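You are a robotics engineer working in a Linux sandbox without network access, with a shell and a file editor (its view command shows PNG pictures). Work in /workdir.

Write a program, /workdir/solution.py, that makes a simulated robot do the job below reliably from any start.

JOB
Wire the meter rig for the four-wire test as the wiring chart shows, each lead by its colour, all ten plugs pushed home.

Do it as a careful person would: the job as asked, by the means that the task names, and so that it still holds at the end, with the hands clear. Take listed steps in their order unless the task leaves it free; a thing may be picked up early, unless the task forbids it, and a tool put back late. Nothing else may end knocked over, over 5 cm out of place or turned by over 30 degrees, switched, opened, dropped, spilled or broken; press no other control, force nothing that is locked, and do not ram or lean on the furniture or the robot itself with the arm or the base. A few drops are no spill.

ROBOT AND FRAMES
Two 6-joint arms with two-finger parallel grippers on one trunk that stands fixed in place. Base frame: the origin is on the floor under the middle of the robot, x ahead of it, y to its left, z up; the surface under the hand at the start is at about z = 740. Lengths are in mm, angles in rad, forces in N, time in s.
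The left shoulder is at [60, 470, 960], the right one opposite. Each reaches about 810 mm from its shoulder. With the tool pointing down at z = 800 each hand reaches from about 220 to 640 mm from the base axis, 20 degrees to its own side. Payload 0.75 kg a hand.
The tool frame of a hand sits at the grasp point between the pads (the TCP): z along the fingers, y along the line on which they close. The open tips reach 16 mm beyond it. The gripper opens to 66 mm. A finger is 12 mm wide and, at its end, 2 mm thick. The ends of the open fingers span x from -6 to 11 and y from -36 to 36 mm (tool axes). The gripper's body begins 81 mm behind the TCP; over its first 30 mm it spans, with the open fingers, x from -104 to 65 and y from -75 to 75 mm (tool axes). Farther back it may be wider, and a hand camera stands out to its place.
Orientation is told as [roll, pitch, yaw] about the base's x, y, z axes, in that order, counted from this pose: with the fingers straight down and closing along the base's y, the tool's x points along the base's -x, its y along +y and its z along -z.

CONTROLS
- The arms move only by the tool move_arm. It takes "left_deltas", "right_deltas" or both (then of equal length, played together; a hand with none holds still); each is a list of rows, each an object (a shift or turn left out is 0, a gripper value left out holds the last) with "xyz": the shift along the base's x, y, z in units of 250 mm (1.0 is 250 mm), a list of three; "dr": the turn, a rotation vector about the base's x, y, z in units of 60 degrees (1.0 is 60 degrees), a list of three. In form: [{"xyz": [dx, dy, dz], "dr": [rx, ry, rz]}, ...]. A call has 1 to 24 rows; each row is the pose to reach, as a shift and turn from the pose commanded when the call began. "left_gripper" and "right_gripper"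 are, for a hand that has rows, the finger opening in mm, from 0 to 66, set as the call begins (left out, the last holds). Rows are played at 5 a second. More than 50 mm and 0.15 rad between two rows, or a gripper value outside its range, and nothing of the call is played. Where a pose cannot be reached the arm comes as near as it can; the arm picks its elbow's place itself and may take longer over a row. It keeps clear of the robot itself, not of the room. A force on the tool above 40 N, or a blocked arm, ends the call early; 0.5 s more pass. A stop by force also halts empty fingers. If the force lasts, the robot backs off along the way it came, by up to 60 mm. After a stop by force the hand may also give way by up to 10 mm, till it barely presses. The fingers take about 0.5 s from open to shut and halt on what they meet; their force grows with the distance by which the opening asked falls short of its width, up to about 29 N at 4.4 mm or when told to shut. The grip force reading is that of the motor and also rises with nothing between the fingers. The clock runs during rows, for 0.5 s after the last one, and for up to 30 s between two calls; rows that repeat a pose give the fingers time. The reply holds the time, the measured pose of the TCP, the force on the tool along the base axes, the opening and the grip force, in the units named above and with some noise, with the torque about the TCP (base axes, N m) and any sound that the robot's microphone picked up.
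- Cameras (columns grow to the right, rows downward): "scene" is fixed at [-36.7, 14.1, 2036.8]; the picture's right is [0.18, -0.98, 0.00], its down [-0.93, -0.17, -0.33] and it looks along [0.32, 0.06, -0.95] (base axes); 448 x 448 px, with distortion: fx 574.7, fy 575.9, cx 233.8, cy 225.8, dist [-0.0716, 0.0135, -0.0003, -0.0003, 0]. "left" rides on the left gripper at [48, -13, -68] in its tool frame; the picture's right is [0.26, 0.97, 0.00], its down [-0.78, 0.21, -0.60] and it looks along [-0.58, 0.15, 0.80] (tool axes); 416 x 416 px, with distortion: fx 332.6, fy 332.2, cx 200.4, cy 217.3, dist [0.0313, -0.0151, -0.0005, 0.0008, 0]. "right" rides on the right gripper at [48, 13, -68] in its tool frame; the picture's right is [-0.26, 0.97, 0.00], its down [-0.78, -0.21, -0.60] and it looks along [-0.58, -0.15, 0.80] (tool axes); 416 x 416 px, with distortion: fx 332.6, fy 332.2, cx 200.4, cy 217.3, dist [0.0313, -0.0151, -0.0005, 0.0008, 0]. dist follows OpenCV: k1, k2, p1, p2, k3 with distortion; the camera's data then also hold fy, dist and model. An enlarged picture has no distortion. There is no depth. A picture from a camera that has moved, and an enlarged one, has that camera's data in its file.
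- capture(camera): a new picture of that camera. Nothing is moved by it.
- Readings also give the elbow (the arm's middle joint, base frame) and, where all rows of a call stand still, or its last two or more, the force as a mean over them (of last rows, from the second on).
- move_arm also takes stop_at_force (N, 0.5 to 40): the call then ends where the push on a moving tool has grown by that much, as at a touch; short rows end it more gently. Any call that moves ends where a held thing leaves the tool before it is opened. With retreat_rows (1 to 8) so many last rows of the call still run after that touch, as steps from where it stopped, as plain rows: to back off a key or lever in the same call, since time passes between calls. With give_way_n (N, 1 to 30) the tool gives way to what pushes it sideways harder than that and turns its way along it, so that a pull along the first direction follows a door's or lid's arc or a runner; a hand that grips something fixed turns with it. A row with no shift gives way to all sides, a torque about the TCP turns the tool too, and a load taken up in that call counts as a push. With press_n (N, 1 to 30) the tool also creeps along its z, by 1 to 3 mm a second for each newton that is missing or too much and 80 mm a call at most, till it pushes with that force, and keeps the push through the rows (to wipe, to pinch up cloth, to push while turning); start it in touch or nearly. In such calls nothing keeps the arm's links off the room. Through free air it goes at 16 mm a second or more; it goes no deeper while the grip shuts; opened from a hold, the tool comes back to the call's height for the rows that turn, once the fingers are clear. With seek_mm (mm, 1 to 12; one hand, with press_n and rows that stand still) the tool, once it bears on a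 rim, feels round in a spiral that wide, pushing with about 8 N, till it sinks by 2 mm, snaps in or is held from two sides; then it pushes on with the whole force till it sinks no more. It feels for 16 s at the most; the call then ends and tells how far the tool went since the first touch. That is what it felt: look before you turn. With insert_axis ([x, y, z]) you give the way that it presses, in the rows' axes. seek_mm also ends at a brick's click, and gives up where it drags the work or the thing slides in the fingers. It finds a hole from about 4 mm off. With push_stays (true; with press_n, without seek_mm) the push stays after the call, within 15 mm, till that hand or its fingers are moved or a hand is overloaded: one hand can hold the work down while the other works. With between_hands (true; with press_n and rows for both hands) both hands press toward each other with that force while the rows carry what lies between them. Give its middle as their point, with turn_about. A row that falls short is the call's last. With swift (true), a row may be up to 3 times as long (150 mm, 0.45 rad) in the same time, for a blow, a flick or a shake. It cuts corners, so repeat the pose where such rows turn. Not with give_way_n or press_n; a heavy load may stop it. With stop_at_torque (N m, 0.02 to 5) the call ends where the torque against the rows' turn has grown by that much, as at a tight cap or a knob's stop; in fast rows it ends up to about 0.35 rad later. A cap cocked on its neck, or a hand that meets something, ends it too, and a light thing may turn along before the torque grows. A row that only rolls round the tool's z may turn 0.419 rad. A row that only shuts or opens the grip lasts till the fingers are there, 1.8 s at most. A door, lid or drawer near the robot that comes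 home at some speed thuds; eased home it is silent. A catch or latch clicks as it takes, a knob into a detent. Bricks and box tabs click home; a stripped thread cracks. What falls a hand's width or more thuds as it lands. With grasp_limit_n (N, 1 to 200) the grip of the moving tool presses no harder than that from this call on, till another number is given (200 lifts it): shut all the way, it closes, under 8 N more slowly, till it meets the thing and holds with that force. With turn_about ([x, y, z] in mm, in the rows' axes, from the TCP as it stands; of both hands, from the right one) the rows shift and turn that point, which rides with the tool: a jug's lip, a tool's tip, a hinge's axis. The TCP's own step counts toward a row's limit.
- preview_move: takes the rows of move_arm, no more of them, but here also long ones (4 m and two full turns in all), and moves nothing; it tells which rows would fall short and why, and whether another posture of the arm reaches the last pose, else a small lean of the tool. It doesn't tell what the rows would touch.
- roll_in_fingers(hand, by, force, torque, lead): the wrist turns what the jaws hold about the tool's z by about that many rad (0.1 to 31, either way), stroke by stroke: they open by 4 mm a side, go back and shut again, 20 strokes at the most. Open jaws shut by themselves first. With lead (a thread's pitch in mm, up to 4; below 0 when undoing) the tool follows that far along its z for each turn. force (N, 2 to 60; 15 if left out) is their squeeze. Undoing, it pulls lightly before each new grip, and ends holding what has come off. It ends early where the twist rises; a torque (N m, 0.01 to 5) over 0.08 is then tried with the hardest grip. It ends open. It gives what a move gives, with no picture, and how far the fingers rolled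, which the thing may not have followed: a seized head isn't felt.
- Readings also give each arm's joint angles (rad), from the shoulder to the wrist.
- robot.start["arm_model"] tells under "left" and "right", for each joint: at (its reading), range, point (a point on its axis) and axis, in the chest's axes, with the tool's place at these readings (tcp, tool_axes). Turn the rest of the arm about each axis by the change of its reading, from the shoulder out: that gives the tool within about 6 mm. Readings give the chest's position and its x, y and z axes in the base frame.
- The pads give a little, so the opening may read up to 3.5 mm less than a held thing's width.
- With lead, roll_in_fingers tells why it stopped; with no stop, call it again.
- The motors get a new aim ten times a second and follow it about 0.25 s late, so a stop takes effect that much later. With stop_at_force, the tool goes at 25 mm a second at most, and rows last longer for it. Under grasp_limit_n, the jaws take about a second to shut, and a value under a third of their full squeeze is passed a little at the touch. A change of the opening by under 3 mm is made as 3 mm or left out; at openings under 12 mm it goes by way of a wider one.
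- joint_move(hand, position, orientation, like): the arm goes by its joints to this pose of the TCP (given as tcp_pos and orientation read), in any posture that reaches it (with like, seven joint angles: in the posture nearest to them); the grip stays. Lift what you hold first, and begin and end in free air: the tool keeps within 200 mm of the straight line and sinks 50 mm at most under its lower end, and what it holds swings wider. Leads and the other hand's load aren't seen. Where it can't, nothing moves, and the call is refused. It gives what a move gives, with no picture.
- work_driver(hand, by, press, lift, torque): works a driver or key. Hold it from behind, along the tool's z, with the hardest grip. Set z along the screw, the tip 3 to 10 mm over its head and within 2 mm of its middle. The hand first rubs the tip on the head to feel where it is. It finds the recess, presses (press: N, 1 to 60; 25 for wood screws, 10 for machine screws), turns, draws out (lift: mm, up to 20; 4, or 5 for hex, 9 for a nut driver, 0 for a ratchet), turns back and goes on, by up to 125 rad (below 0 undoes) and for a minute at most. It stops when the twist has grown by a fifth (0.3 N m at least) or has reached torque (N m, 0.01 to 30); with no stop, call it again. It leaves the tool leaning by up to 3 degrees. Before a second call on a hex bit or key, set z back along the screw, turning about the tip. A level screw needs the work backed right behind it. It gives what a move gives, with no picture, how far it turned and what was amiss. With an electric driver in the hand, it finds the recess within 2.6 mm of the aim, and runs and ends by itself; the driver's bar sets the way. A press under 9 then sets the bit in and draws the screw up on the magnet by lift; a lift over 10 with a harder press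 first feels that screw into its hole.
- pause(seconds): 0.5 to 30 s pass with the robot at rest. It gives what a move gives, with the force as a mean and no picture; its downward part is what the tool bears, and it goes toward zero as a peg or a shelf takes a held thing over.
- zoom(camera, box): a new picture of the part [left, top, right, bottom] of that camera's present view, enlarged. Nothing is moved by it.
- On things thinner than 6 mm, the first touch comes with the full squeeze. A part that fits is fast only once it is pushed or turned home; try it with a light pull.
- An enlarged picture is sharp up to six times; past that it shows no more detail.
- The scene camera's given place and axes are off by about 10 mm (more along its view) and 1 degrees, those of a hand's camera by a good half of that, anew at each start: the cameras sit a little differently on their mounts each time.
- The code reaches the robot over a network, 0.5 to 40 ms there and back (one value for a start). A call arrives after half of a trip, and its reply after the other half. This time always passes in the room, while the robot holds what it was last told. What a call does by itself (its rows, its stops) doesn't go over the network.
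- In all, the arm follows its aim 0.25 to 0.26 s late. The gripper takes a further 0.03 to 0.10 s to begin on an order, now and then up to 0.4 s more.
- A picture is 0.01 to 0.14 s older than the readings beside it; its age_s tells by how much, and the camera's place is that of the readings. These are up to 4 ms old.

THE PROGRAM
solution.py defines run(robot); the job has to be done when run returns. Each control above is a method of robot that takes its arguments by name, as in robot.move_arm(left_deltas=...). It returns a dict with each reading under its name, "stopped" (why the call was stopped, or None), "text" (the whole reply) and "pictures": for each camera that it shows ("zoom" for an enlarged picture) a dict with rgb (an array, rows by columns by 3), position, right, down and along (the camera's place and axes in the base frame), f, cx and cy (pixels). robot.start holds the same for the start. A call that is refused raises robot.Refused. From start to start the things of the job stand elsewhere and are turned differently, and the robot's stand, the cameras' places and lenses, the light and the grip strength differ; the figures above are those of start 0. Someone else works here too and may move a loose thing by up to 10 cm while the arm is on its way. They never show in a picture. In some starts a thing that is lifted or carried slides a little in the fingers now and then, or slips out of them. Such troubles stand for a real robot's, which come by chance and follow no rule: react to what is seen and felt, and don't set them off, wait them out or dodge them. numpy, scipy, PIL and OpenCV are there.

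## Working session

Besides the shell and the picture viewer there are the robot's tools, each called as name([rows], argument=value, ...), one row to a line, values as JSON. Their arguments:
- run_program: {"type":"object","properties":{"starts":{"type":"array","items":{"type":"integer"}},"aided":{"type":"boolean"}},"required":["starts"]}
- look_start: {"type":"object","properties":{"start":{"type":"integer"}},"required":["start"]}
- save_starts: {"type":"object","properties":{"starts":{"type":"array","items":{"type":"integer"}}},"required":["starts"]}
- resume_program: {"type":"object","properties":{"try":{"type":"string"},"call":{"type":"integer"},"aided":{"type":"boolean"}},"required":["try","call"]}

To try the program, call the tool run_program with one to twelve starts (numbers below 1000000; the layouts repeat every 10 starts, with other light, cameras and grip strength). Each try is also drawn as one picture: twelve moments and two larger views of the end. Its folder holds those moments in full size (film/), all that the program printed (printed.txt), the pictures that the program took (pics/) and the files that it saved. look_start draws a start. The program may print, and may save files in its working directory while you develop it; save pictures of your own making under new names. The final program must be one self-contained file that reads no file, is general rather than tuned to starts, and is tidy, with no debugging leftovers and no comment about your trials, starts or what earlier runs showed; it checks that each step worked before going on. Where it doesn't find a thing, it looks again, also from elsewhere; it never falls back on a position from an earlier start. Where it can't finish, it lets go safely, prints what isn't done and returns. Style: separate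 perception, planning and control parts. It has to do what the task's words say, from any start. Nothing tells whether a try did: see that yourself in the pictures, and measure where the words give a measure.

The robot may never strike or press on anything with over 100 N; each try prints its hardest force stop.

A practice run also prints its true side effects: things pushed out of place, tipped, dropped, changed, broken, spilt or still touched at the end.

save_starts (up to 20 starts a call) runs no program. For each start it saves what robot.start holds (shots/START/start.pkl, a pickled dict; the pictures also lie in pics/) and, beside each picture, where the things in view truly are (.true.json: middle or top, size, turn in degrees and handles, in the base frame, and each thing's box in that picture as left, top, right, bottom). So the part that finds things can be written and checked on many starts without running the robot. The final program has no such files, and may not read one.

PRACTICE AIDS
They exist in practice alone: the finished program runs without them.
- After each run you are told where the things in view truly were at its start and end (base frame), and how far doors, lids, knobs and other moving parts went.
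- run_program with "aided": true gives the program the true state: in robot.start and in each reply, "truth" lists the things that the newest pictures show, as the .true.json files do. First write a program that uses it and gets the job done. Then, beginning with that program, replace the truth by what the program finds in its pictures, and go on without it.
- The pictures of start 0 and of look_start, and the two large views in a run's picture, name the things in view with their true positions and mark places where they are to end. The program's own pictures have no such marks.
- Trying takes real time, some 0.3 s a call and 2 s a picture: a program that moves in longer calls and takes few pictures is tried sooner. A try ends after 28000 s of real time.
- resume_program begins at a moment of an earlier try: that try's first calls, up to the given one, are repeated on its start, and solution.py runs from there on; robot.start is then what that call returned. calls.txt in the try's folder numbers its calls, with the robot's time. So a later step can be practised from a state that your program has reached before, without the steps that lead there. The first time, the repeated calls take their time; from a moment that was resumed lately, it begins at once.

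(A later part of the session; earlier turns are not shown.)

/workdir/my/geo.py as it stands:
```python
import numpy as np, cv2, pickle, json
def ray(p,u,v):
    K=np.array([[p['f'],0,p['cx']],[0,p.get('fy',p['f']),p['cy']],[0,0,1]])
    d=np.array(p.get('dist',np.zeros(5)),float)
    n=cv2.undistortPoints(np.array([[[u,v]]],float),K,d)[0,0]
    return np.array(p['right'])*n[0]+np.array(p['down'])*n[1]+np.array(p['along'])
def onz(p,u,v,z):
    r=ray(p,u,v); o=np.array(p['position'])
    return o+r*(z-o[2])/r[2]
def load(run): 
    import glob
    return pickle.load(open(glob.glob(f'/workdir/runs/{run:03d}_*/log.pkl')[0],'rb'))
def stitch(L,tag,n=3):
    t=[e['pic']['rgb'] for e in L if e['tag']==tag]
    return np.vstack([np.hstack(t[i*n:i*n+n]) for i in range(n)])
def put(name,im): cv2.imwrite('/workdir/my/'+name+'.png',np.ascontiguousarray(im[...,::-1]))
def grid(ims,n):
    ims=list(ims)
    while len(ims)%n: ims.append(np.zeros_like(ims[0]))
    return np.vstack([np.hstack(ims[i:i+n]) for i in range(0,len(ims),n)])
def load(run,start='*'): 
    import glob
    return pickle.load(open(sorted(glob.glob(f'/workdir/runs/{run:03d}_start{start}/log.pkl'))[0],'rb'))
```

View /workdir/my/a.png

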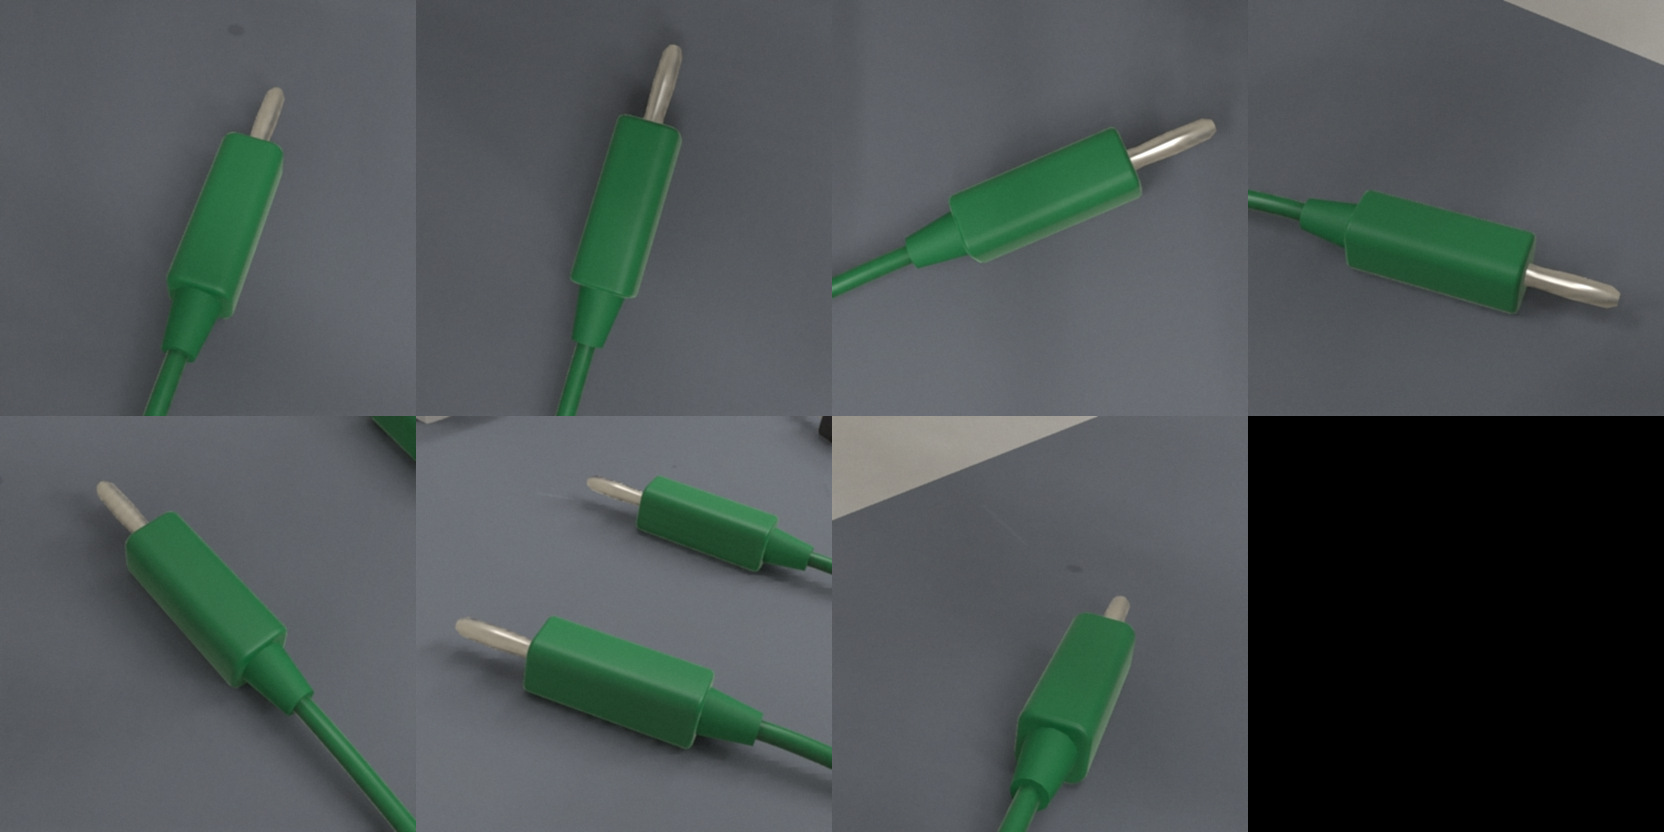

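```bash
cd /workdir && mkdir -p src
cat > src/10_geometry.py <<'EOF'
# ======================================================================
# Geometry
# ======================================================================

X, Y, Z = np.eye(3)


def turn(rotvec):
    """Rotation matrix of a rotation vector."""
    return cv2.Rodrigues(np.asarray(rotvec, float))[0]


def pose_of(rotation=np.eye(3), position=(0.0, 0.0, 0.0)):
    pose = np.eye(4)
    pose[:3, :3], pose[:3, 3] = rotation, position
    return pose


def step_pose(step):
    """Pose of a six-vector: shift, then rotation vector."""
    return pose_of(turn(step[3:6]), step[:3])


def pose_step(pose):
    """Six-vector of a pose; the inverse of step_pose."""
    return np.r_[pose[:3, 3], Rotation.from_matrix(pose[:3, :3]).as_rotvec()]


def inverse(pose):
    return pose_of(pose[:3, :3].T, -pose[:3, :3].T @ pose[:3, 3])


def apply(pose, points):
    return np.asarray(points, float) @ pose[:3, :3].T + pose[:3, 3]


def shifted(pose, shift):
    """The pose moved along the base axes."""
    return pose_of(pose[:3, :3], pose[:3, 3] + np.asarray(shift, float))


def along(pose, distance):
    """The pose moved along its own x."""
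    return shifted(pose, distance * pose[:3, 0])


def flat_pose(x, y, z, heading):
    return pose_of(turn(heading * Z), (x, y, z))


def heading_of(pose):
    return np.arctan2(pose[1, 0], pose[0, 0])


def pose_gap(start, end):
    """Shift and turn, both in base axes, that take one pose to another."""
    return np.r_[end[:3, 3] - start[:3, 3], Rotation.from_matrix(end[:3, :3] @ start[:3, :3].T).as_rotvec()]


def blend(start, end, share):
    gap = pose_gap(start, end) * share
    return pose_of(turn(gap[3:]) @ start[:3, :3], start[:3, 3] + gap[:3])


def unit(vectors):
    vectors = np.asarray(vectors, float)
    return vectors / np.maximum(np.linalg.norm(vectors, axis=-1, keepdims=True), 1e-12)


def tool_rotation(heading=0.0, pitch=0.0, roll=0.0):
    """Fingers down, leaned forward by pitch, rolled about the heading, then headed."""
    return turn(heading * Z) @ turn(roll * X) @ turn(-pitch * Y) @ FINGERS_DOWN


class Kinematics:
    """The six joints of one arm, as the robot describes them."""

    MOVING = [0, 1, 3, 4, 5, 6]
    LEVER = np.array([1.0, 1.0, 1.0, 200.0, 200.0, 200.0])

    def __init__(self, start, side):
        model = start["arm_model"][side]
        chest = pose_of(position=np.round(start["chest position"]))
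        self.rest = np.array(model["at"])[self.MOVING]
        self.points = apply(chest, model["point"])[self.MOVING]
        self.axes = unit(np.array(model["axis"])[self.MOVING])
        self.low, self.high = np.array(model["range"])[self.MOVING].T
        self.low[2] = ELBOW_STRAIGHT
        self.tool = chest @ pose_of(Rotation.from_matrix(np.transpose(model["tool_axes"])).as_matrix(), model["tcp"])

    def chain(self, angles):
        """Tool pose, and the joints' points and axes, at these angles."""
        link, points, axes = np.eye(4), [], []
        for point, axis, angle in zip(self.points, self.axes, angles - self.rest):
            points.append(link[:3, :3] @ point + link[:3, 3])
            axes.append(link[:3, :3] @ axis)
            rotation = turn(axis * angle)
            link = link @ pose_of(rotation, point - rotation @ point)
        return link @ self.tool, np.array(points), np.array(axes)

    def forward(self, angles):
        return self.chain(angles)[0]

    def jacobian(self, angles):
        tool, points, axes = self.chain(angles)
        return tool, np.vstack([np.cross(axes, tool[:3, 3] - points).T, axes.T])

    def solve(self, pose, guess):
        """Angles nearest the guess that give the pose, and the miss in mm."""
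        angles, miss = np.array(guess, float), np.inf
        for _ in range(40):
            tool, jacobian = self.jacobian(angles)
            error, jacobian = pose_gap(tool, pose) * self.LEVER, jacobian * self.LEVER[:, None]
            last, miss = miss, np.linalg.norm(error)
            if miss < 0.01 or abs(last - miss) < 1e-3 * miss:
                break
            step = np.linalg.solve(jacobian.T @ jacobian + np.eye(6), jacobian.T @ error)
            angles = np.clip(angles + step * min(1.0, 0.4 / np.abs(step).max()), self.low, self.high)
        return angles, miss
EOF
cat > src/20_edges.py <<'EOF'
# ======================================================================
# Perception: pictures and edge fitting
# ======================================================================


class Picture:
    """An undistorted picture with the pose of its camera."""

    def __init__(self, data, pose):
        self.rgb = data["rgb"].astype(np.float32)
        self.f, self.centre = data["f"], np.array([data["cx"], data["cy"]])
        self.pose = pose
        self.blurred = {}

    def project(self, points):
        local = apply(inverse(self.pose), points)
        return local[..., :2] / np.maximum(local[..., 2:], 1.0) * self.f + self.centre

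    def shows(self, pixels, margin=1.0):
        size = np.array(self.rgb.shape[1::-1]) - 1
        return np.all((pixels >= margin) & (pixels <= size - margin), axis=-1)

    def sample(self, pixels, blur):
        """Colours at a two-dimensional array of pixels."""
        blur = round(blur, 1)
        if blur not in self.blurred:
            self.blurred[blur] = cv2.GaussianBlur(self.rgb, (0, 0), blur)
        return cv2.remap(self.blurred[blur], pixels.astype(np.float32), None, cv2.INTER_LINEAR,
                         borderMode=cv2.BORDER_REPLICATE)


def reported_camera(data):
    axes = np.transpose([data["right"], data["down"], data["along"]])
    return pose_of(Rotation.from_matrix(axes).as_matrix(), data["position"])


class Solid:
    """A convex body given by its corners."""

    def __init__(self, corners):
        self.corners = np.asarray(corners, float)
        self.planes = np.unique(ConvexHull(self.corners).equations.round(5), axis=0)

    def crossed(self, eye, points, margin=0.0, beyond=False):
        """Which lines of sight from the eye to the points (or on past them) meet the body."""
        height = self.planes[:, :3] @ eye + self.planes[:, 3] - margin
        rate = (points - eye) @ self.planes[:, :3].T
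        at = -height / np.where(np.abs(rate) < 1e-9, 1e-9, rate)
        enter = np.where(rate < 0, at, 0.0).max(-1)
        leave = np.where(rate >= 0, at, np.inf).min(-1)
        return enter < (leave if beyond else np.minimum(leave, 1.0))

    def outline(self, eye, spacing):
        """Points of the silhouette from the eye, with their outward directions."""
        sight = self.corners - eye
        ahead = unit(unit(sight).mean(0))
        across = np.linalg.svd(ahead[None])[2][1:]
        flat = sight @ across.T / (sight @ ahead)[:, None]
        ring = self.corners[ConvexHull(flat).vertices]
        edges = np.roll(ring, -1, axis=0) - ring
        ends = np.r_[0.0, np.cumsum(np.linalg.norm(edges, axis=1))]
        walked = np.arange(spacing / 2, ends[-1], spacing)
        index = np.searchsorted(ends, walked) - 1
        points = ring[index] + unit(edges[index]) * (walked - ends[index])[:, None]
        outward = unit(np.cross(edges[index], points - eye))
        outward *= np.sign(np.sum(outward * (points - self.corners.mean(0)), axis=1))[:, None]
        return points, outward, unit(edges[index])


Edges = namedtuple("Edges", "points outward tangents contrast")
Fit = namedtuple("Fit", "pose information found share")


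def join_edges(parts):
    return Edges(*(np.vstack(column) for column in zip(*parts)))


def pick_edges(edges, keep):
    return Edges(*(column[keep] for column in edges))


def search_edges(picture, pixels, normals, contrast, reach):
    """Distance along each normal to where the colour falls by its contrast, and the step's size."""
    blur = max(0.7, reach / 8.0)
    spacing = max(0.5, reach / 12.0)
    count = int(np.ceil(reach / spacing))
    offsets = np.arange(-count - 2, count + 3) * spacing
    profile = picture.sample(pixels[:, None] + offsets[None, :, None] * normals[:, None], blur)
    level = np.einsum("nkc,nc->nk", profile, contrast)
    fall = (level[:, :-2] - level[:, 2:]) / (2 * spacing) * 2.5 * np.hypot(blur, 0.8)
    offsets = offsets[1:-1]
    peak = (fall[:, 1:-1] >= fall[:, :-2]) & (fall[:, 1:-1] >= fall[:, 2:])
    favour = np.exp(-0.5 * (offsets[1:-1] / reach) ** 2)
    best = np.argmax(np.where(peak, fall[:, 1:-1] * favour, -np.inf), axis=1) + 1
    rows = np.arange(len(best))
    before, top, after = fall[rows, best - 1], fall[rows, best], fall[rows, best + 1]
    fine = 0.5 * (before - after) / np.minimum(before - 2 * top + after, -1e-6)
    return offsets[best] + np.clip(fine, -1, 1) * spacing, np.where(peak.any(1), top, 0.0)


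def fit_edges(views, guess, spread, reaches, prior=None, least_step=8.0):
    """Pose of a model that lays its edges on those of the pictures.

    A view is a picture and a function giving the edges seen from an eye (both in model axes).
    The spread says how far the pose may lie from the prior; the reaches (mm) narrow the search.
    """
    pose, prior = guess.copy(), guess if prior is None else prior
    stiffness = np.diag(1.0 / np.square(spread))
    information, found, share = np.zeros((6, 6)), 0, 0.0
    for reach in reaches:
        rows, misses, steps, limits = [], [], [], []
        for picture, edges_from in views:
            eye = apply(inverse(pose), picture.pose[:3, 3])
            edges = edges_from(eye)
            edges = pick_edges(edges, picture.shows(picture.project(apply(pose, edges.points)), 3.0))
            if not len(edges.points):
                continue
            pixels = picture.project(apply(pose, edges.points))
            slopes = np.stack([picture.project(apply(pose, edges.points + 0.01 * axis)) - pixels
                               for axis in (X, Y, Z)], axis=-1) / 0.01
            run = unit(np.einsum("nij,nj->ni", slopes, edges.tangents))
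            normals = np.stack([run[:, 1], -run[:, 0]], axis=1)
            normals *= np.sign(np.einsum("ni,nij,nj->n", normals, slopes, edges.outward))[:, None]
            scale = picture.f / np.median(np.linalg.norm(edges.points - eye, axis=1))
            reach_px = max(2.0, reach * scale)
            miss, step = search_edges(picture, pixels, normals, edges.contrast, reach_px)
            push = np.einsum("ni,nij->nj", normals, slopes)
            noise = max(0.5, 0.08 * scale)
            rows.append(np.hstack([push, np.cross(edges.points, push)]) / noise)
            misses.append(miss / noise)
            steps.append(step)
            limits.append(np.full(len(miss), max(1.0, 0.3 * reach_px / noise)))
        if not rows:
            return Fit(pose, information, 0, 0.0)
        rows, misses, steps, limits = np.vstack(rows), *map(np.concatenate, (misses, steps, limits))
        trust = np.clip(steps / least_step - 0.7, 0.0, 1.0) / EDGES_PER_CLUE
        change, away = np.zeros(6), pose_step(inverse(prior) @ pose)
        for widen in (3.0, 1.7, 1.0, 1.0):
            weights = trust / (1.0 + ((misses - rows @ change) / (limits * widen)) ** 2) ** 2
            information = rows.T @ (rows * weights[:, None])
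            change = np.linalg.solve(information + stiffness, rows.T @ (weights * misses) - stiffness @ away)
        pose = pose @ step_pose(change)
        agree = (steps > least_step) & (np.abs(misses - rows @ change) < 2.5)
        found, share = int(agree.sum()), float(agree.mean())
    return Fit(pose, information, found, share)
EOF
cat > src/00_head.py <<'EOF'
from collections import namedtuple

import cv2
import numpy as np
from scipy.optimize import least_squares
from scipy.spatial import ConvexHull
from scipy.spatial.transform import Rotation

FINGERS_DOWN = np.diag([-1.0, 1.0, -1.0])
ELBOW_STRAIGHT = 0.21
EDGES_PER_CLUE = 6.0
EOF
cat > my/fing.py <<'EOF'
import sys; sys.path.insert(0,'my')
from geo import load,put,grid
for f in ['00_head','10_geometry','20_edges']: exec(open(f'src/{f}.py').read())
np.set_printoptions(precision=2,suppress=True,linewidth=200)
MN={'left':pose_of(turn([-0.5443,-0.419,1.263]),[47.5,-12.45,-67.55]),'right':pose_of(turn([-0.448,-0.582,1.758]),[47.5,12.45,-67.55])}
# collect silhouette pixels (subpixel contour) of the dark fingers
D=[]
for st in (0,1,2):
    L=load(7,st)
    for side in ['left','right']:
        obs=[]
        for e in L:
            if e['side']!=side or not (e['tag'].startswith('f') and e['tag'].endswith('t')): continue
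            p=e['pic']; g=cv2.GaussianBlur(p['rgb'].astype(np.float32).mean(2),(0,0),0.7)
            gx=cv2.Sobel(g,cv2.CV_32F,1,0)/8; gy=cv2.Sobel(g,cv2.CV_32F,0,1)/8; mag=np.hypot(gx,gy)
            c=cv2.Canny(g.astype(np.uint8),100,160,L2gradient=True)>0
            lo=cv2.erode(g,np.ones((7,7))); hi=cv2.dilate(g,np.ones((7,7)))
            c&=(lo<85)&(hi>140); c[:4]=c[-4:]=0; c[:,:4]=c[:,-4:]=0
            v,u=np.nonzero(c); n=np.c_[gx[v,u],gy[v,u]]/mag[v,u,None]
            uv=np.c_[u,v]+n*(((lo+hi)/2-g)[v,u]/mag[v,u])[:,None].clip(-1,1)
            r=np.c_[(uv-[p['cx'],p['cy']])/p['f'],np.ones(len(u))][::3]
            obs.append((e['gap'],r))
        D.append((st,side,obs))
def finger(s,gap,sg,top=-18):
    x0,x1,t,kf,kr,ko,ki,x1o,kro=s; h=16-top
    c=[(x0,0,16),(x1,0,16),(x0,t,16),(x1o,t,16),(x0-kf*h,ki*h,top),(x1+kr*h,ki*h,top),(x0-kf*h,t+ko*h,top),(x1o+kro*h,t+ko*h,top)]
    c=np.array(c,float); c[:,1]=sg*(c[:,1]+gap/2); return c
def resid(s,M,obs,ret=False):
    out=[]
    for gap,r in obs:
        if not len(r): continue
        best=np.full(len(r),99.)
        for sg in (1,-1):
            c=apply(inverse(M),finger(s,gap,sg)); uv=c[:,:2]/c[:,2:]*666
            h=ConvexHull(uv); P=r[:,:2]*666
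            d=P@h.equations[:,:2].T+h.equations[:,2]; k=d.argmax(1); dd=d.max(1)
            dd[(h.simplices[k]>=4).all(1)]=99
            best=np.where(np.abs(dd)<np.abs(best),dd,best)
        out.append(best)
    return np.concatenate(out)
s=np.array([-6,6,2,0.3,0.3,0.5,0,6,0.3]); m=np.zeros((len(D),6)); m[0,:3]=[-5.5,-0.4,10]; m[1,:3]=[1.8,1,0.2]
def full(x,sc):
    s=x[:9]; m=x[9:].reshape(-1,6); out=[]
    for (st,side,obs),mm in zip(D,m):
        r=resid(s,pose_of(position=mm[:3])@MN[side]@pose_of(turn(mm[3:])),obs); out.append(r/np.sqrt(1+(r/sc)**2))
    pr=np.r_[(m[:,3:]/0.01).ravel()*sc,(m[:,:3]/5).ravel()*sc*0.5,(m[0,:3]-[-5.5,-0.4,10])*20*sc**.5*np.array([1,.1,1]),(m[1,:3]-[1.8,1,0.2])*20*sc**.5*np.array([1,.1,1])]
    return np.concatenate(out+[pr])
x=np.r_[s,m.ravel()]
xs=np.r_[[1,1,1,.03,.03,.03,.03,1,.03],np.tile([1,1,1,.01,.01,.01],len(D))]
for sc in [60,25,8,3,1]:
    x=least_squares(full,x,args=(sc,),x_scale=xs,max_nfev=8,diff_step=None).x; print(sc,x[:9].round(3))
np.set_printoptions(precision=3)
print(x[:9]); ims=[]
for (st,side,obs),mm in zip(D,x[9:].reshape(-1,6)):
    M=pose_of(position=mm[:3])@MN[side]@pose_of(turn(mm[3:]))
    r=resid(x[:9],M,obs); print(st,side,mm[:3],np.degrees(mm[3:]),(np.abs(r)<1).mean(),np.median(np.abs(r[np.abs(r)<3])))
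    for g in (66,16):
        e=[e for e in load(7,st) if e['tag']==f'f{side}{g}'][0]; p=Picture(e['pic'],M); im=e['pic']['rgb'].copy()
        for sg in (1,-1):
            uv=p.project(finger(x[:9],e['gap'],sg)); cv2.polylines(im,[(uv[ConvexHull(uv).vertices]*16).astype(np.int32)],True,(255,0,0),1,cv2.LINE_AA,4)
        ims.append(im[::-1,::-1])
put('a',grid(ims[:8],4))
EOF
time python3 my/fing.py
```

```text
60 [-4.66  8.1   0.88  0.37  0.29  0.46  0.01  7.31  0.27]
25 [ 1.62  8.61 -0.68  0.6   0.17  0.37  0.08  7.56  0.27]
8 [ 0.72  9.38 -0.46  0.55 -0.78  0.44  0.1   7.81  0.25]
3 [ 0.06  9.47 -0.29  0.48 -0.75  0.48  0.1   7.5   0.24]
1 [-1.08  8.9  -0.13  0.39 -0.51  0.49  0.1   6.09  0.27]
[-1.078  8.896 -0.131  0.394 -0.514  0.49   0.095  6.091  0.27 ]
0 left [-5.493 -0.318 10.387] [ 0.539 -0.251 -0.057] 0.35824175824175825 0.6006508161159161
0 right [ 1.793  2.882 -0.158] [-0.596 -0.823  0.498] 0.13360323886639677 0.7002345977445827
1 left [-1.708 -1.892 -0.096] [0.165 0.38  0.489] 0.4018452075858534 0.2861417531076995
1 right [ 5.205  1.771 -9.664] [-1.557 -0.27  -1.396] 0.03710017046024266 0.5368330525562897
2 left [-7.143  3.024  1.609] [ 0.116 -0.447 -0.018] 0.37588235294117645 0.31149733488888387
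2 right [1.371 3.225 1.627] [-0.794 -0.36  -0.07 ] 0.11967329545454546 0.3718481498979429
real	0m22.650s
user	0m27.321s
sys	0m0.428s
```

View /workdir/my/a.png

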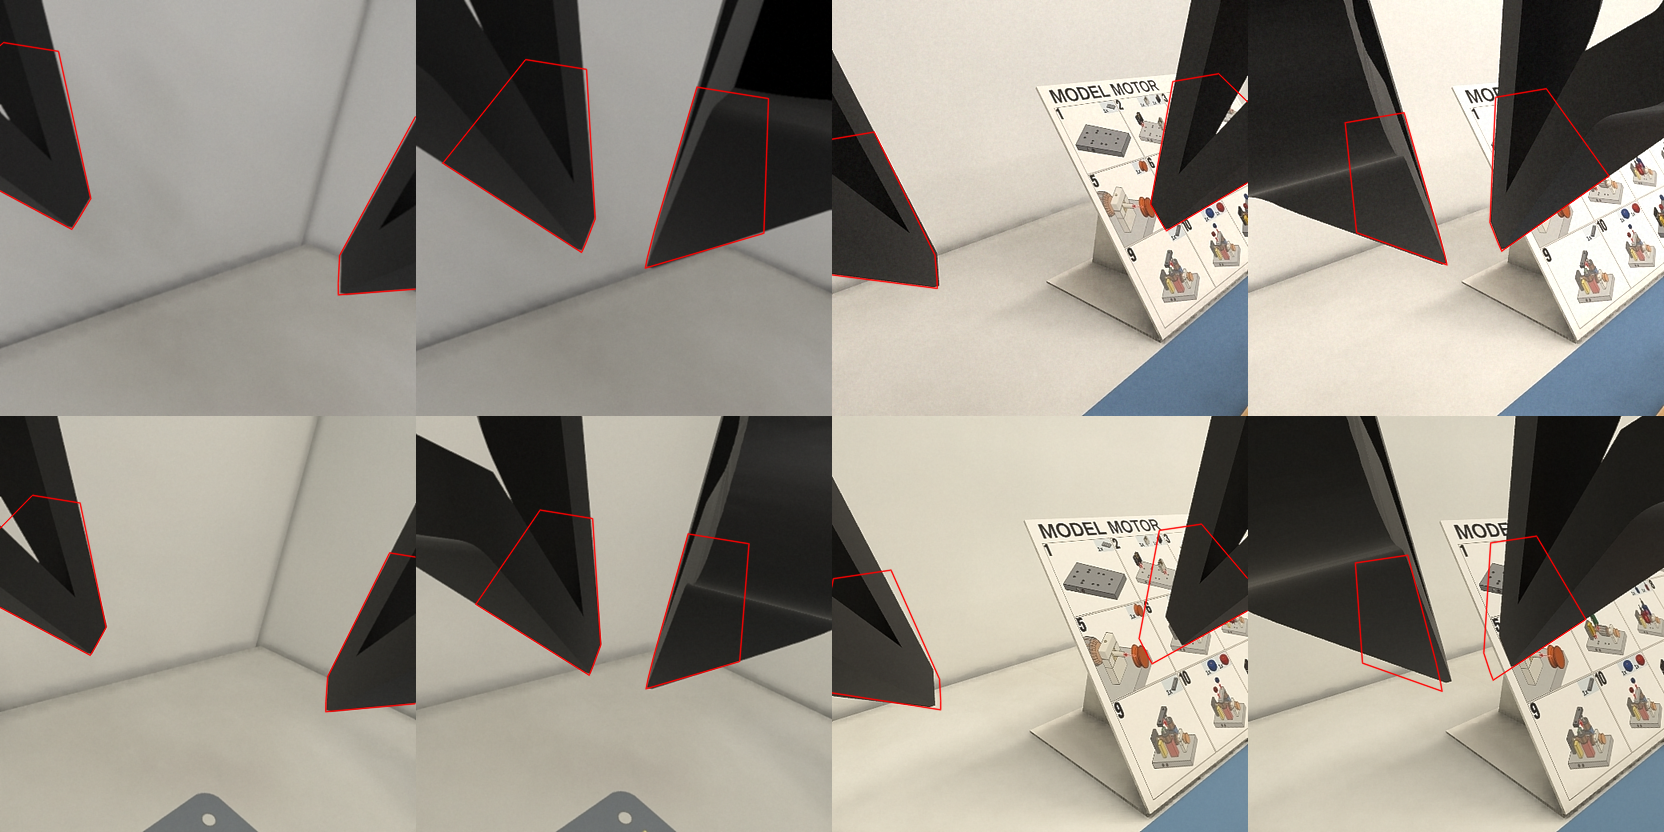

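```bash
cd /workdir && cat > my/fing2.py <<'EOF'
import sys; sys.path.insert(0,'my')
from geo import load,put,grid
for f in ['00_head','10_geometry','20_edges']: exec(open(f'src/{f}.py').read())
np.set_printoptions(precision=2,suppress=True,linewidth=200)
L=load(7,0)
def mosaic(L,tag):
    im=np.zeros((832,832,3),np.uint8)
    for e in L:
        if e['tag']==tag:
            p=e['pic']; A=np.array([[666/p['f'],0,401-p['cx']*666/p['f']],[0,666/p['f'],434-p['cy']*666/p['f']]])
            w=cv2.warpAffine(p['rgb'],A,(832,832),flags=cv2.INTER_CUBIC,borderMode=cv2.BORDER_REPLICATE); m=cv2.warpAffine(np.ones((416,416),np.uint8),A,(832,832),flags=cv2.INTER_NEAREST)
            m=cv2.dilate(m,np.ones((5,5)))>0; im[m]=w[m]
    return im
ims=[mosaic(load(7,st),f'f{side}{g}t')[::-1,::-1][100:620,:] for st,side,g in [(0,'left',52),(0,'left',16),(1,'left',28),(1,'right',28)]]
ims=[(255*(i/255.)**0.55).astype(np.uint8) for i in ims]
put('a',grid(ims,2))
EOF
python3 my/fing2.py
```

```text
(no output)
```

View /workdir/my/a.png

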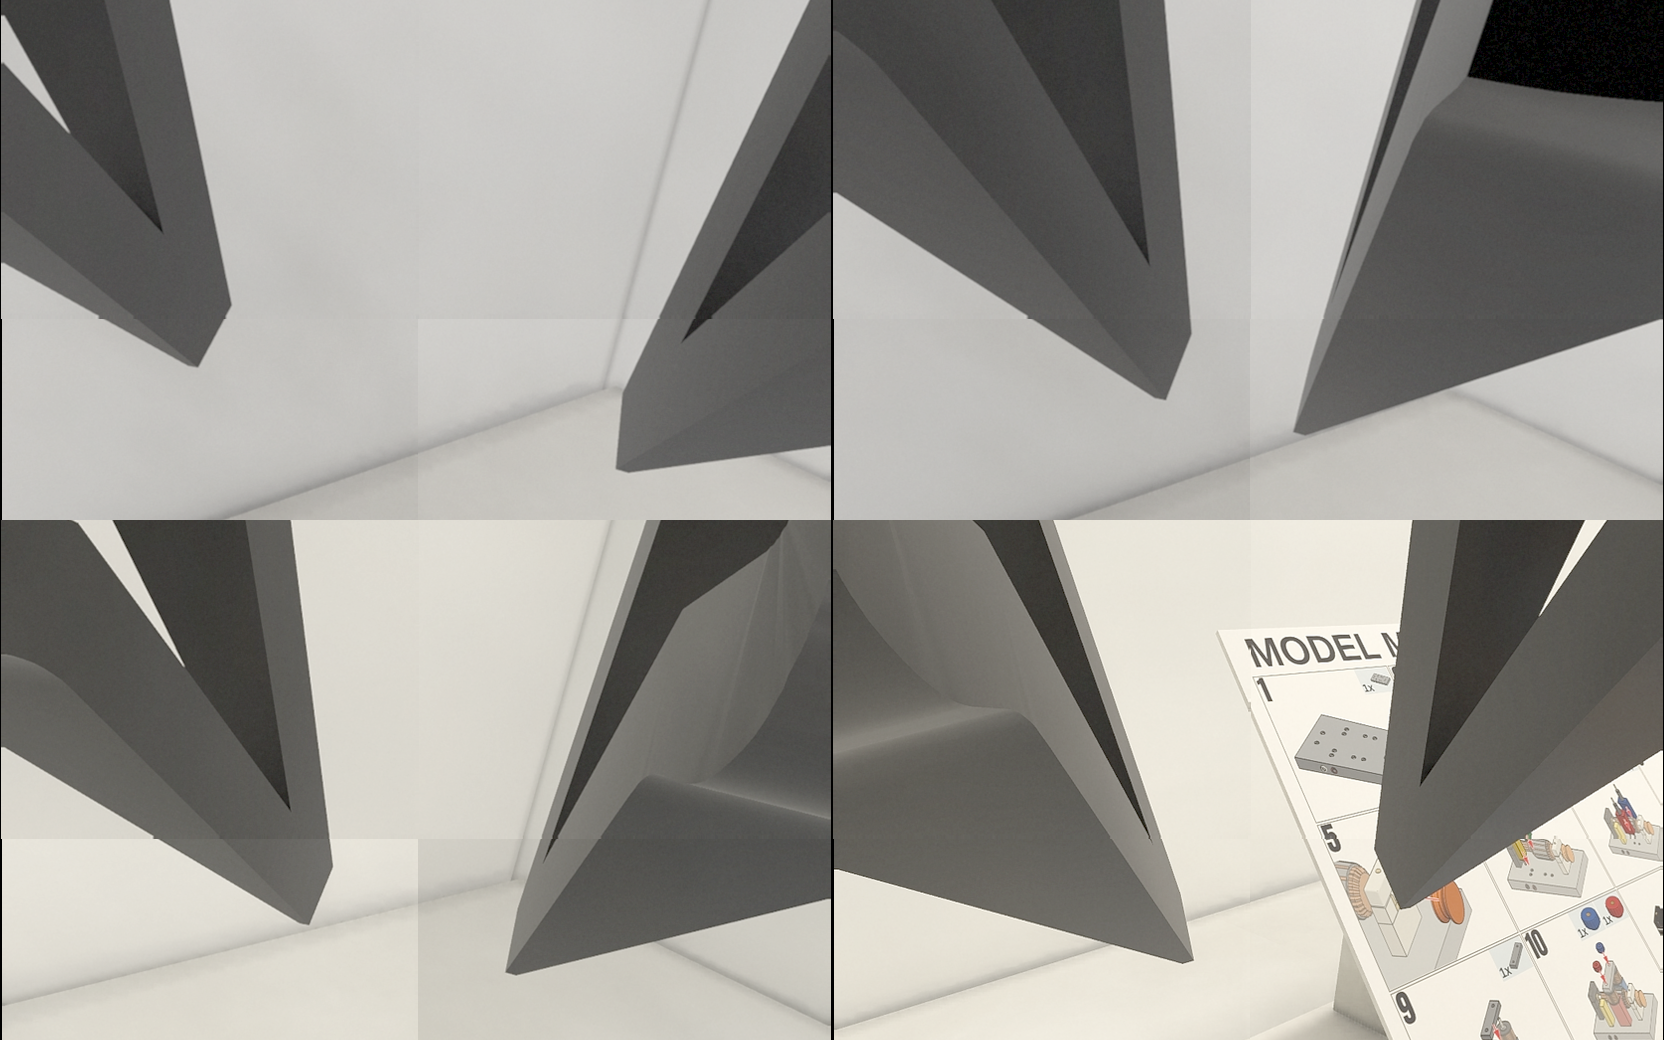

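```bash
cd /workdir && python3 - <<'EOF'
s=open('my/fing.py').read()
s=s.replace("x0,x1,t,kf,kr,ko,ki,x1o,kro=s; h=16-top","x0,x1,t,kf,kr,ko,ki,y0,y1=s; h=16-top")
s=s.replace("c=[(x0,0,16),(x1,0,16),(x0,t,16),(x1o,t,16),(x0-kf*h,ki*h,top),(x1+kr*h,ki*h,top),(x0-kf*h,t+ko*h,top),(x1o+kro*h,t+ko*h,top)]",
"c=[(x0,y0,16),(x1,y0,16),(x0,y0+t,16),(x1,y0+t,16),(x0-kf*h,y0+ki*h,top),(x1+kr*h,y0+ki*h,top),(x0-kf*h,y0+t+ko*h,top),(x1+kr*h,y0+t+ko*h,top)]")
s=s.replace("sg*(c[:,1]+gap/2)","sg*(c[:,1]+gap/2*(1+y1))")
s=s.replace("s=np.array([-6,6,2,0.3,0.3,0.5,0,6,0.3])","s=np.array([-2,8.5,1,0.38,0.38,0.5,0.1,-0.5,0])")
s=s.replace("m[1,:3]=[1.8,1,0.2]","m[1,:3]=[1.8,1,0.2]; m[2,:3]=[-1.7,-1.9,0]; m[4,:3]=[-7,3,1.6]")
s=s.replace("for sc in [60,25,8,3,1]:","""for i,(st,side,obs) in enumerate(D):
    best=max(((np.abs(resid(s,pose_of(position=t)@MN[side],obs[::3]))<4).sum(),tuple(t)) for t in np.mgrid[-8:9:2,-6:7:2,-10:13:3].reshape(3,-1).T) if side=='right' else (0,m[i,:3])
    x[9+6*i:12+6*i]=best[1]; print(best)
for sc in [6,3,1.5,1,1]:""")
s=s.replace("(m[:,:3]/5).ravel()*sc*0.5,","(m[:,:3]/5).ravel()*sc*0.5,[s[8]*1e4],")
s=s.replace("[1,1,1,.03,.03,.03,.03,1,.03]","[1,1,1,.03,.03,.03,.03,1,.01]").replace("max_nfev=8","max_nfev=15")
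open('my/fing.py','w').write(s)
EOF
time python3 my/fing.py
```

```text
(0, array([-5.5, -0.4, 10. ]))
(np.int64(326), (np.int64(2), np.int64(2), np.int64(-1)))
(0, array([-1.7, -1.9,  0. ]))
(np.int64(391), (np.int64(-4), np.int64(2), np.int64(8)))
(0, array([-7. ,  3. ,  1.6]))
(np.int64(353), (np.int64(-2), np.int64(2), np.int64(8)))
6 [-1.64  8.37  1.65  0.36  0.2   0.45  0.1  -0.09 -0.  ]
3 [-1.71  8.3   1.66  0.36  0.2   0.45  0.1  -0.07 -0.  ]
1.5 [-0.52  9.47  1.65  0.37  0.18  0.45  0.1  -0.04  0.  ]
1 [-0.11  9.88  1.67  0.38  0.18  0.44  0.1  -0.03  0.  ]
1 [-0.1   9.88  1.67  0.38  0.18  0.44  0.1  -0.03  0.  ]
[-0.104  9.882  1.67   0.375  0.179  0.443  0.098 -0.034  0.   ]
0 left [-5.364 -0.7   10.327] [1.373 0.201 0.279] 0.6436420722135008 0.356930489200181
0 right [1.664 3.412 0.017] [ 0.172 -1.5   -0.011] 0.1220528697308883 0.5960351341403509
1 left [-1.576 -2.118 -1.032] [1.089 0.665 0.743] 0.5076883649410558 0.16484615627348376
1 right [-1.991  2.088  4.412] [ 0.897 -0.051 -0.017] 0.18229218891005716 0.20989755537015853
2 left [-6.848  2.749  0.701] [ 0.895 -0.158  0.202] 0.4873529411764706 0.2327256506325739
2 right [0.312 2.522 2.664] [ 0.686 -0.103 -0.143] 0.2176846590909091 0.25315853827424917
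real	1m8.797s
user	1m21.830s
sys	0m0.964s
```

```bash
cd /workdir && python3 - <<'EOF'
s=open('my/fing.py').read()
s=s.replace("sg*(c[:,1]+gap/2*(1+y1))","sg*(c[:,1]+gap/2); c[:,2]+=y1")
s=s.replace("[s[8]*1e4],","[(MN['left'][1,:3]@m[0,3:]-np.radians(0.46))*1e4],")
s=s.replace("[1,1,1,.03,.03,.03,.03,1,.01]","[1,1,1,.03,.03,.03,.03,1,1]")
s=s.replace("s=np.array([-2,8.5,1,0.38,0.38,0.5,0.1,-0.5,0])","s=np.array([-1.5,8.5,1.67,0.36,0.2,0.44,0.1,0,-0.5])")
a=s.index("for i,(st,side,obs) in enumerate(D):\n    best"); b=s.index("for sc in [6,3")
s=s[:a]+"x[9:]=np.c_[[[-5.4,-.7,10.3],[1.7,1,0.2],[-1.6,-2.1,-1],[-2,2.1,4.4],[-6.8,2.7,.7],[.3,2.5,2.7]],np.zeros((6,3))].ravel()\n"+s[b:]
open('my/fing.py','w').write(s)
EOF
time python3 my/fing.py
```

```text
6 [-1.65  8.35  1.67  0.37  0.2   0.45  0.1  -0.12 -0.24]
3 [-1.62  8.37  1.67  0.36  0.2   0.46  0.1  -0.09 -0.14]
1.5 [-1.33  8.66  1.67  0.36  0.19  0.45  0.1  -0.06 -0.76]
1 [-1.27  8.72  1.7   0.36  0.19  0.45  0.1  -0.06 -0.9 ]
1 [-1.26  8.73  1.7   0.36  0.19  0.45  0.1  -0.06 -0.89]
[-1.264  8.728  1.697  0.359  0.194  0.449  0.099 -0.056 -0.893]
0 left [-5.388 -0.784 10.187] [0.438 0.069 0.148] 0.6480376766091052 0.3434625673112919
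0 right [1.689 3.249 0.012] [-0.663 -1.269  0.125] 0.1214574898785425 0.5889264244766821
1 left [-1.431 -2.156 -1.159] [0.188 0.506 0.61 ] 0.5084572014351615 0.16227066247385835
1 right [-1.925  2.13   4.286] [-0.014  0.111  0.115] 0.18269327183395168 0.2163074247481731
2 left [-6.745  2.731  0.472] [ 0.013 -0.332  0.075] 0.4885294117647059 0.23050798145810347
2 right [0.408 2.573 2.574] [-0.228  0.052 -0.013] 0.21792140151515152 0.2615865539161746
real	1m3.737s
user	1m15.728s
sys	0m0.913s
```

```bash
cd /workdir
cat > my/lib.py <<'EOF'
import sys,glob,pickle,json,time; sys.path.insert(0,'/workdir/my')
from geo import load,put,grid
for f in sorted(glob.glob('/workdir/src/*.py')): exec(compile(open(f).read(),f,'exec'))
np.set_printoptions(precision=2,suppress=True,linewidth=200)
def start(i): return pickle.load(open(f'/workdir/shots/{i}/start.pkl','rb'))
EOF
python3 -c "
exec(open('my/lib.py').read())
L=load(6)
for side in ['left','right']:
    M=[];dr=[]
    for i,e in enumerate(L):
        if e['side']==side and not e['tag'].endswith('t'):
            M.append(pose_step(inverse(pose_of(e['R'],e['p']))@reported_camera(e['pic'])))
            dr.append(pose_gap(reported_camera(e['pic']),reported_camera(L[i+4]['pic'])))
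    M=np.array(M)*[1,1,1,1e3,1e3,1e3]; print(M.mean(0),M.std(0),(np.array(dr)*[1,1,1,1e3,1e3,1e3]).std(0))
    print(M[:6]); 
    print([e['q'][0] for e in L if e['side']==side][::5])
"
```

```text
[  47.53  -12.62  -67.57 -544.43 -418.4  1262.93] [0.18 0.19 0.14 0.54 0.72 0.62] [0.05 0.03 0.06 0.08 0.06 0.02]
[[  47.5   -12.3   -67.62 -544.98 -417.98 1262.28]
 [  47.61  -12.48  -67.78 -545.37 -418.44 1262.2 ]
 [  47.37  -12.55  -67.52 -544.18 -419.33 1262.91]
 [  47.51  -12.95  -67.6  -544.38 -417.55 1262.52]
 [  47.67  -12.22  -67.64 -543.29 -418.69 1262.92]
 [  47.68  -12.51  -67.63 -544.69 -418.54 1263.05]]
[np.float64(0.63), np.float64(0.634), np.float64(0.517), np.float64(0.644), np.float64(0.442), np.float64(0.625), np.float64(0.775), np.float64(0.775), np.float64(0.648), np.float64(0.801), np.float64(0.606), np.float64(0.775), np.float64(0.887), np.float64(0.887), np.float64(0.757), np.float64(0.918), np.float64(0.737), np.float64(0.89), np.float64(0.962), np.float64(0.965), np.float64(1.0), np.float64(0.833), np.float64(0.969)]
[  47.46   11.77  -67.63 -449.24 -582.38 1757.81] [0.25 0.11 0.19 0.72 0.74 0.48] [0.02 0.05 0.06 0.08 0.07 0.04]
[[  47.37   11.69  -67.72 -448.77 -581.39 1758.04]
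 [  47.15   11.63  -67.86 -449.19 -583.05 1757.46]
 [  47.6    11.93  -67.35 -449.14 -582.73 1756.99]
 [  47.86   11.91  -67.6  -449.6  -583.05 1757.91]
 [  47.3    11.74  -67.82 -448.27 -581.34 1758.17]
 [  47.12   11.92  -67.53 -449.88 -582.98 1757.51]]
[np.float64(0.77), np.float64(0.77), np.float64(0.648), np.float64(0.796), np.float64(0.602), np.float64(0.773), np.float64(0.855), np.float64(0.86), np.float64(0.733), np.float64(0.89), np.float64(0.703), np.float64(0.86), np.float64(0.929), np.float64(0.93), np.float64(0.963), np.float64(0.792), np.float64(0.935)]
```

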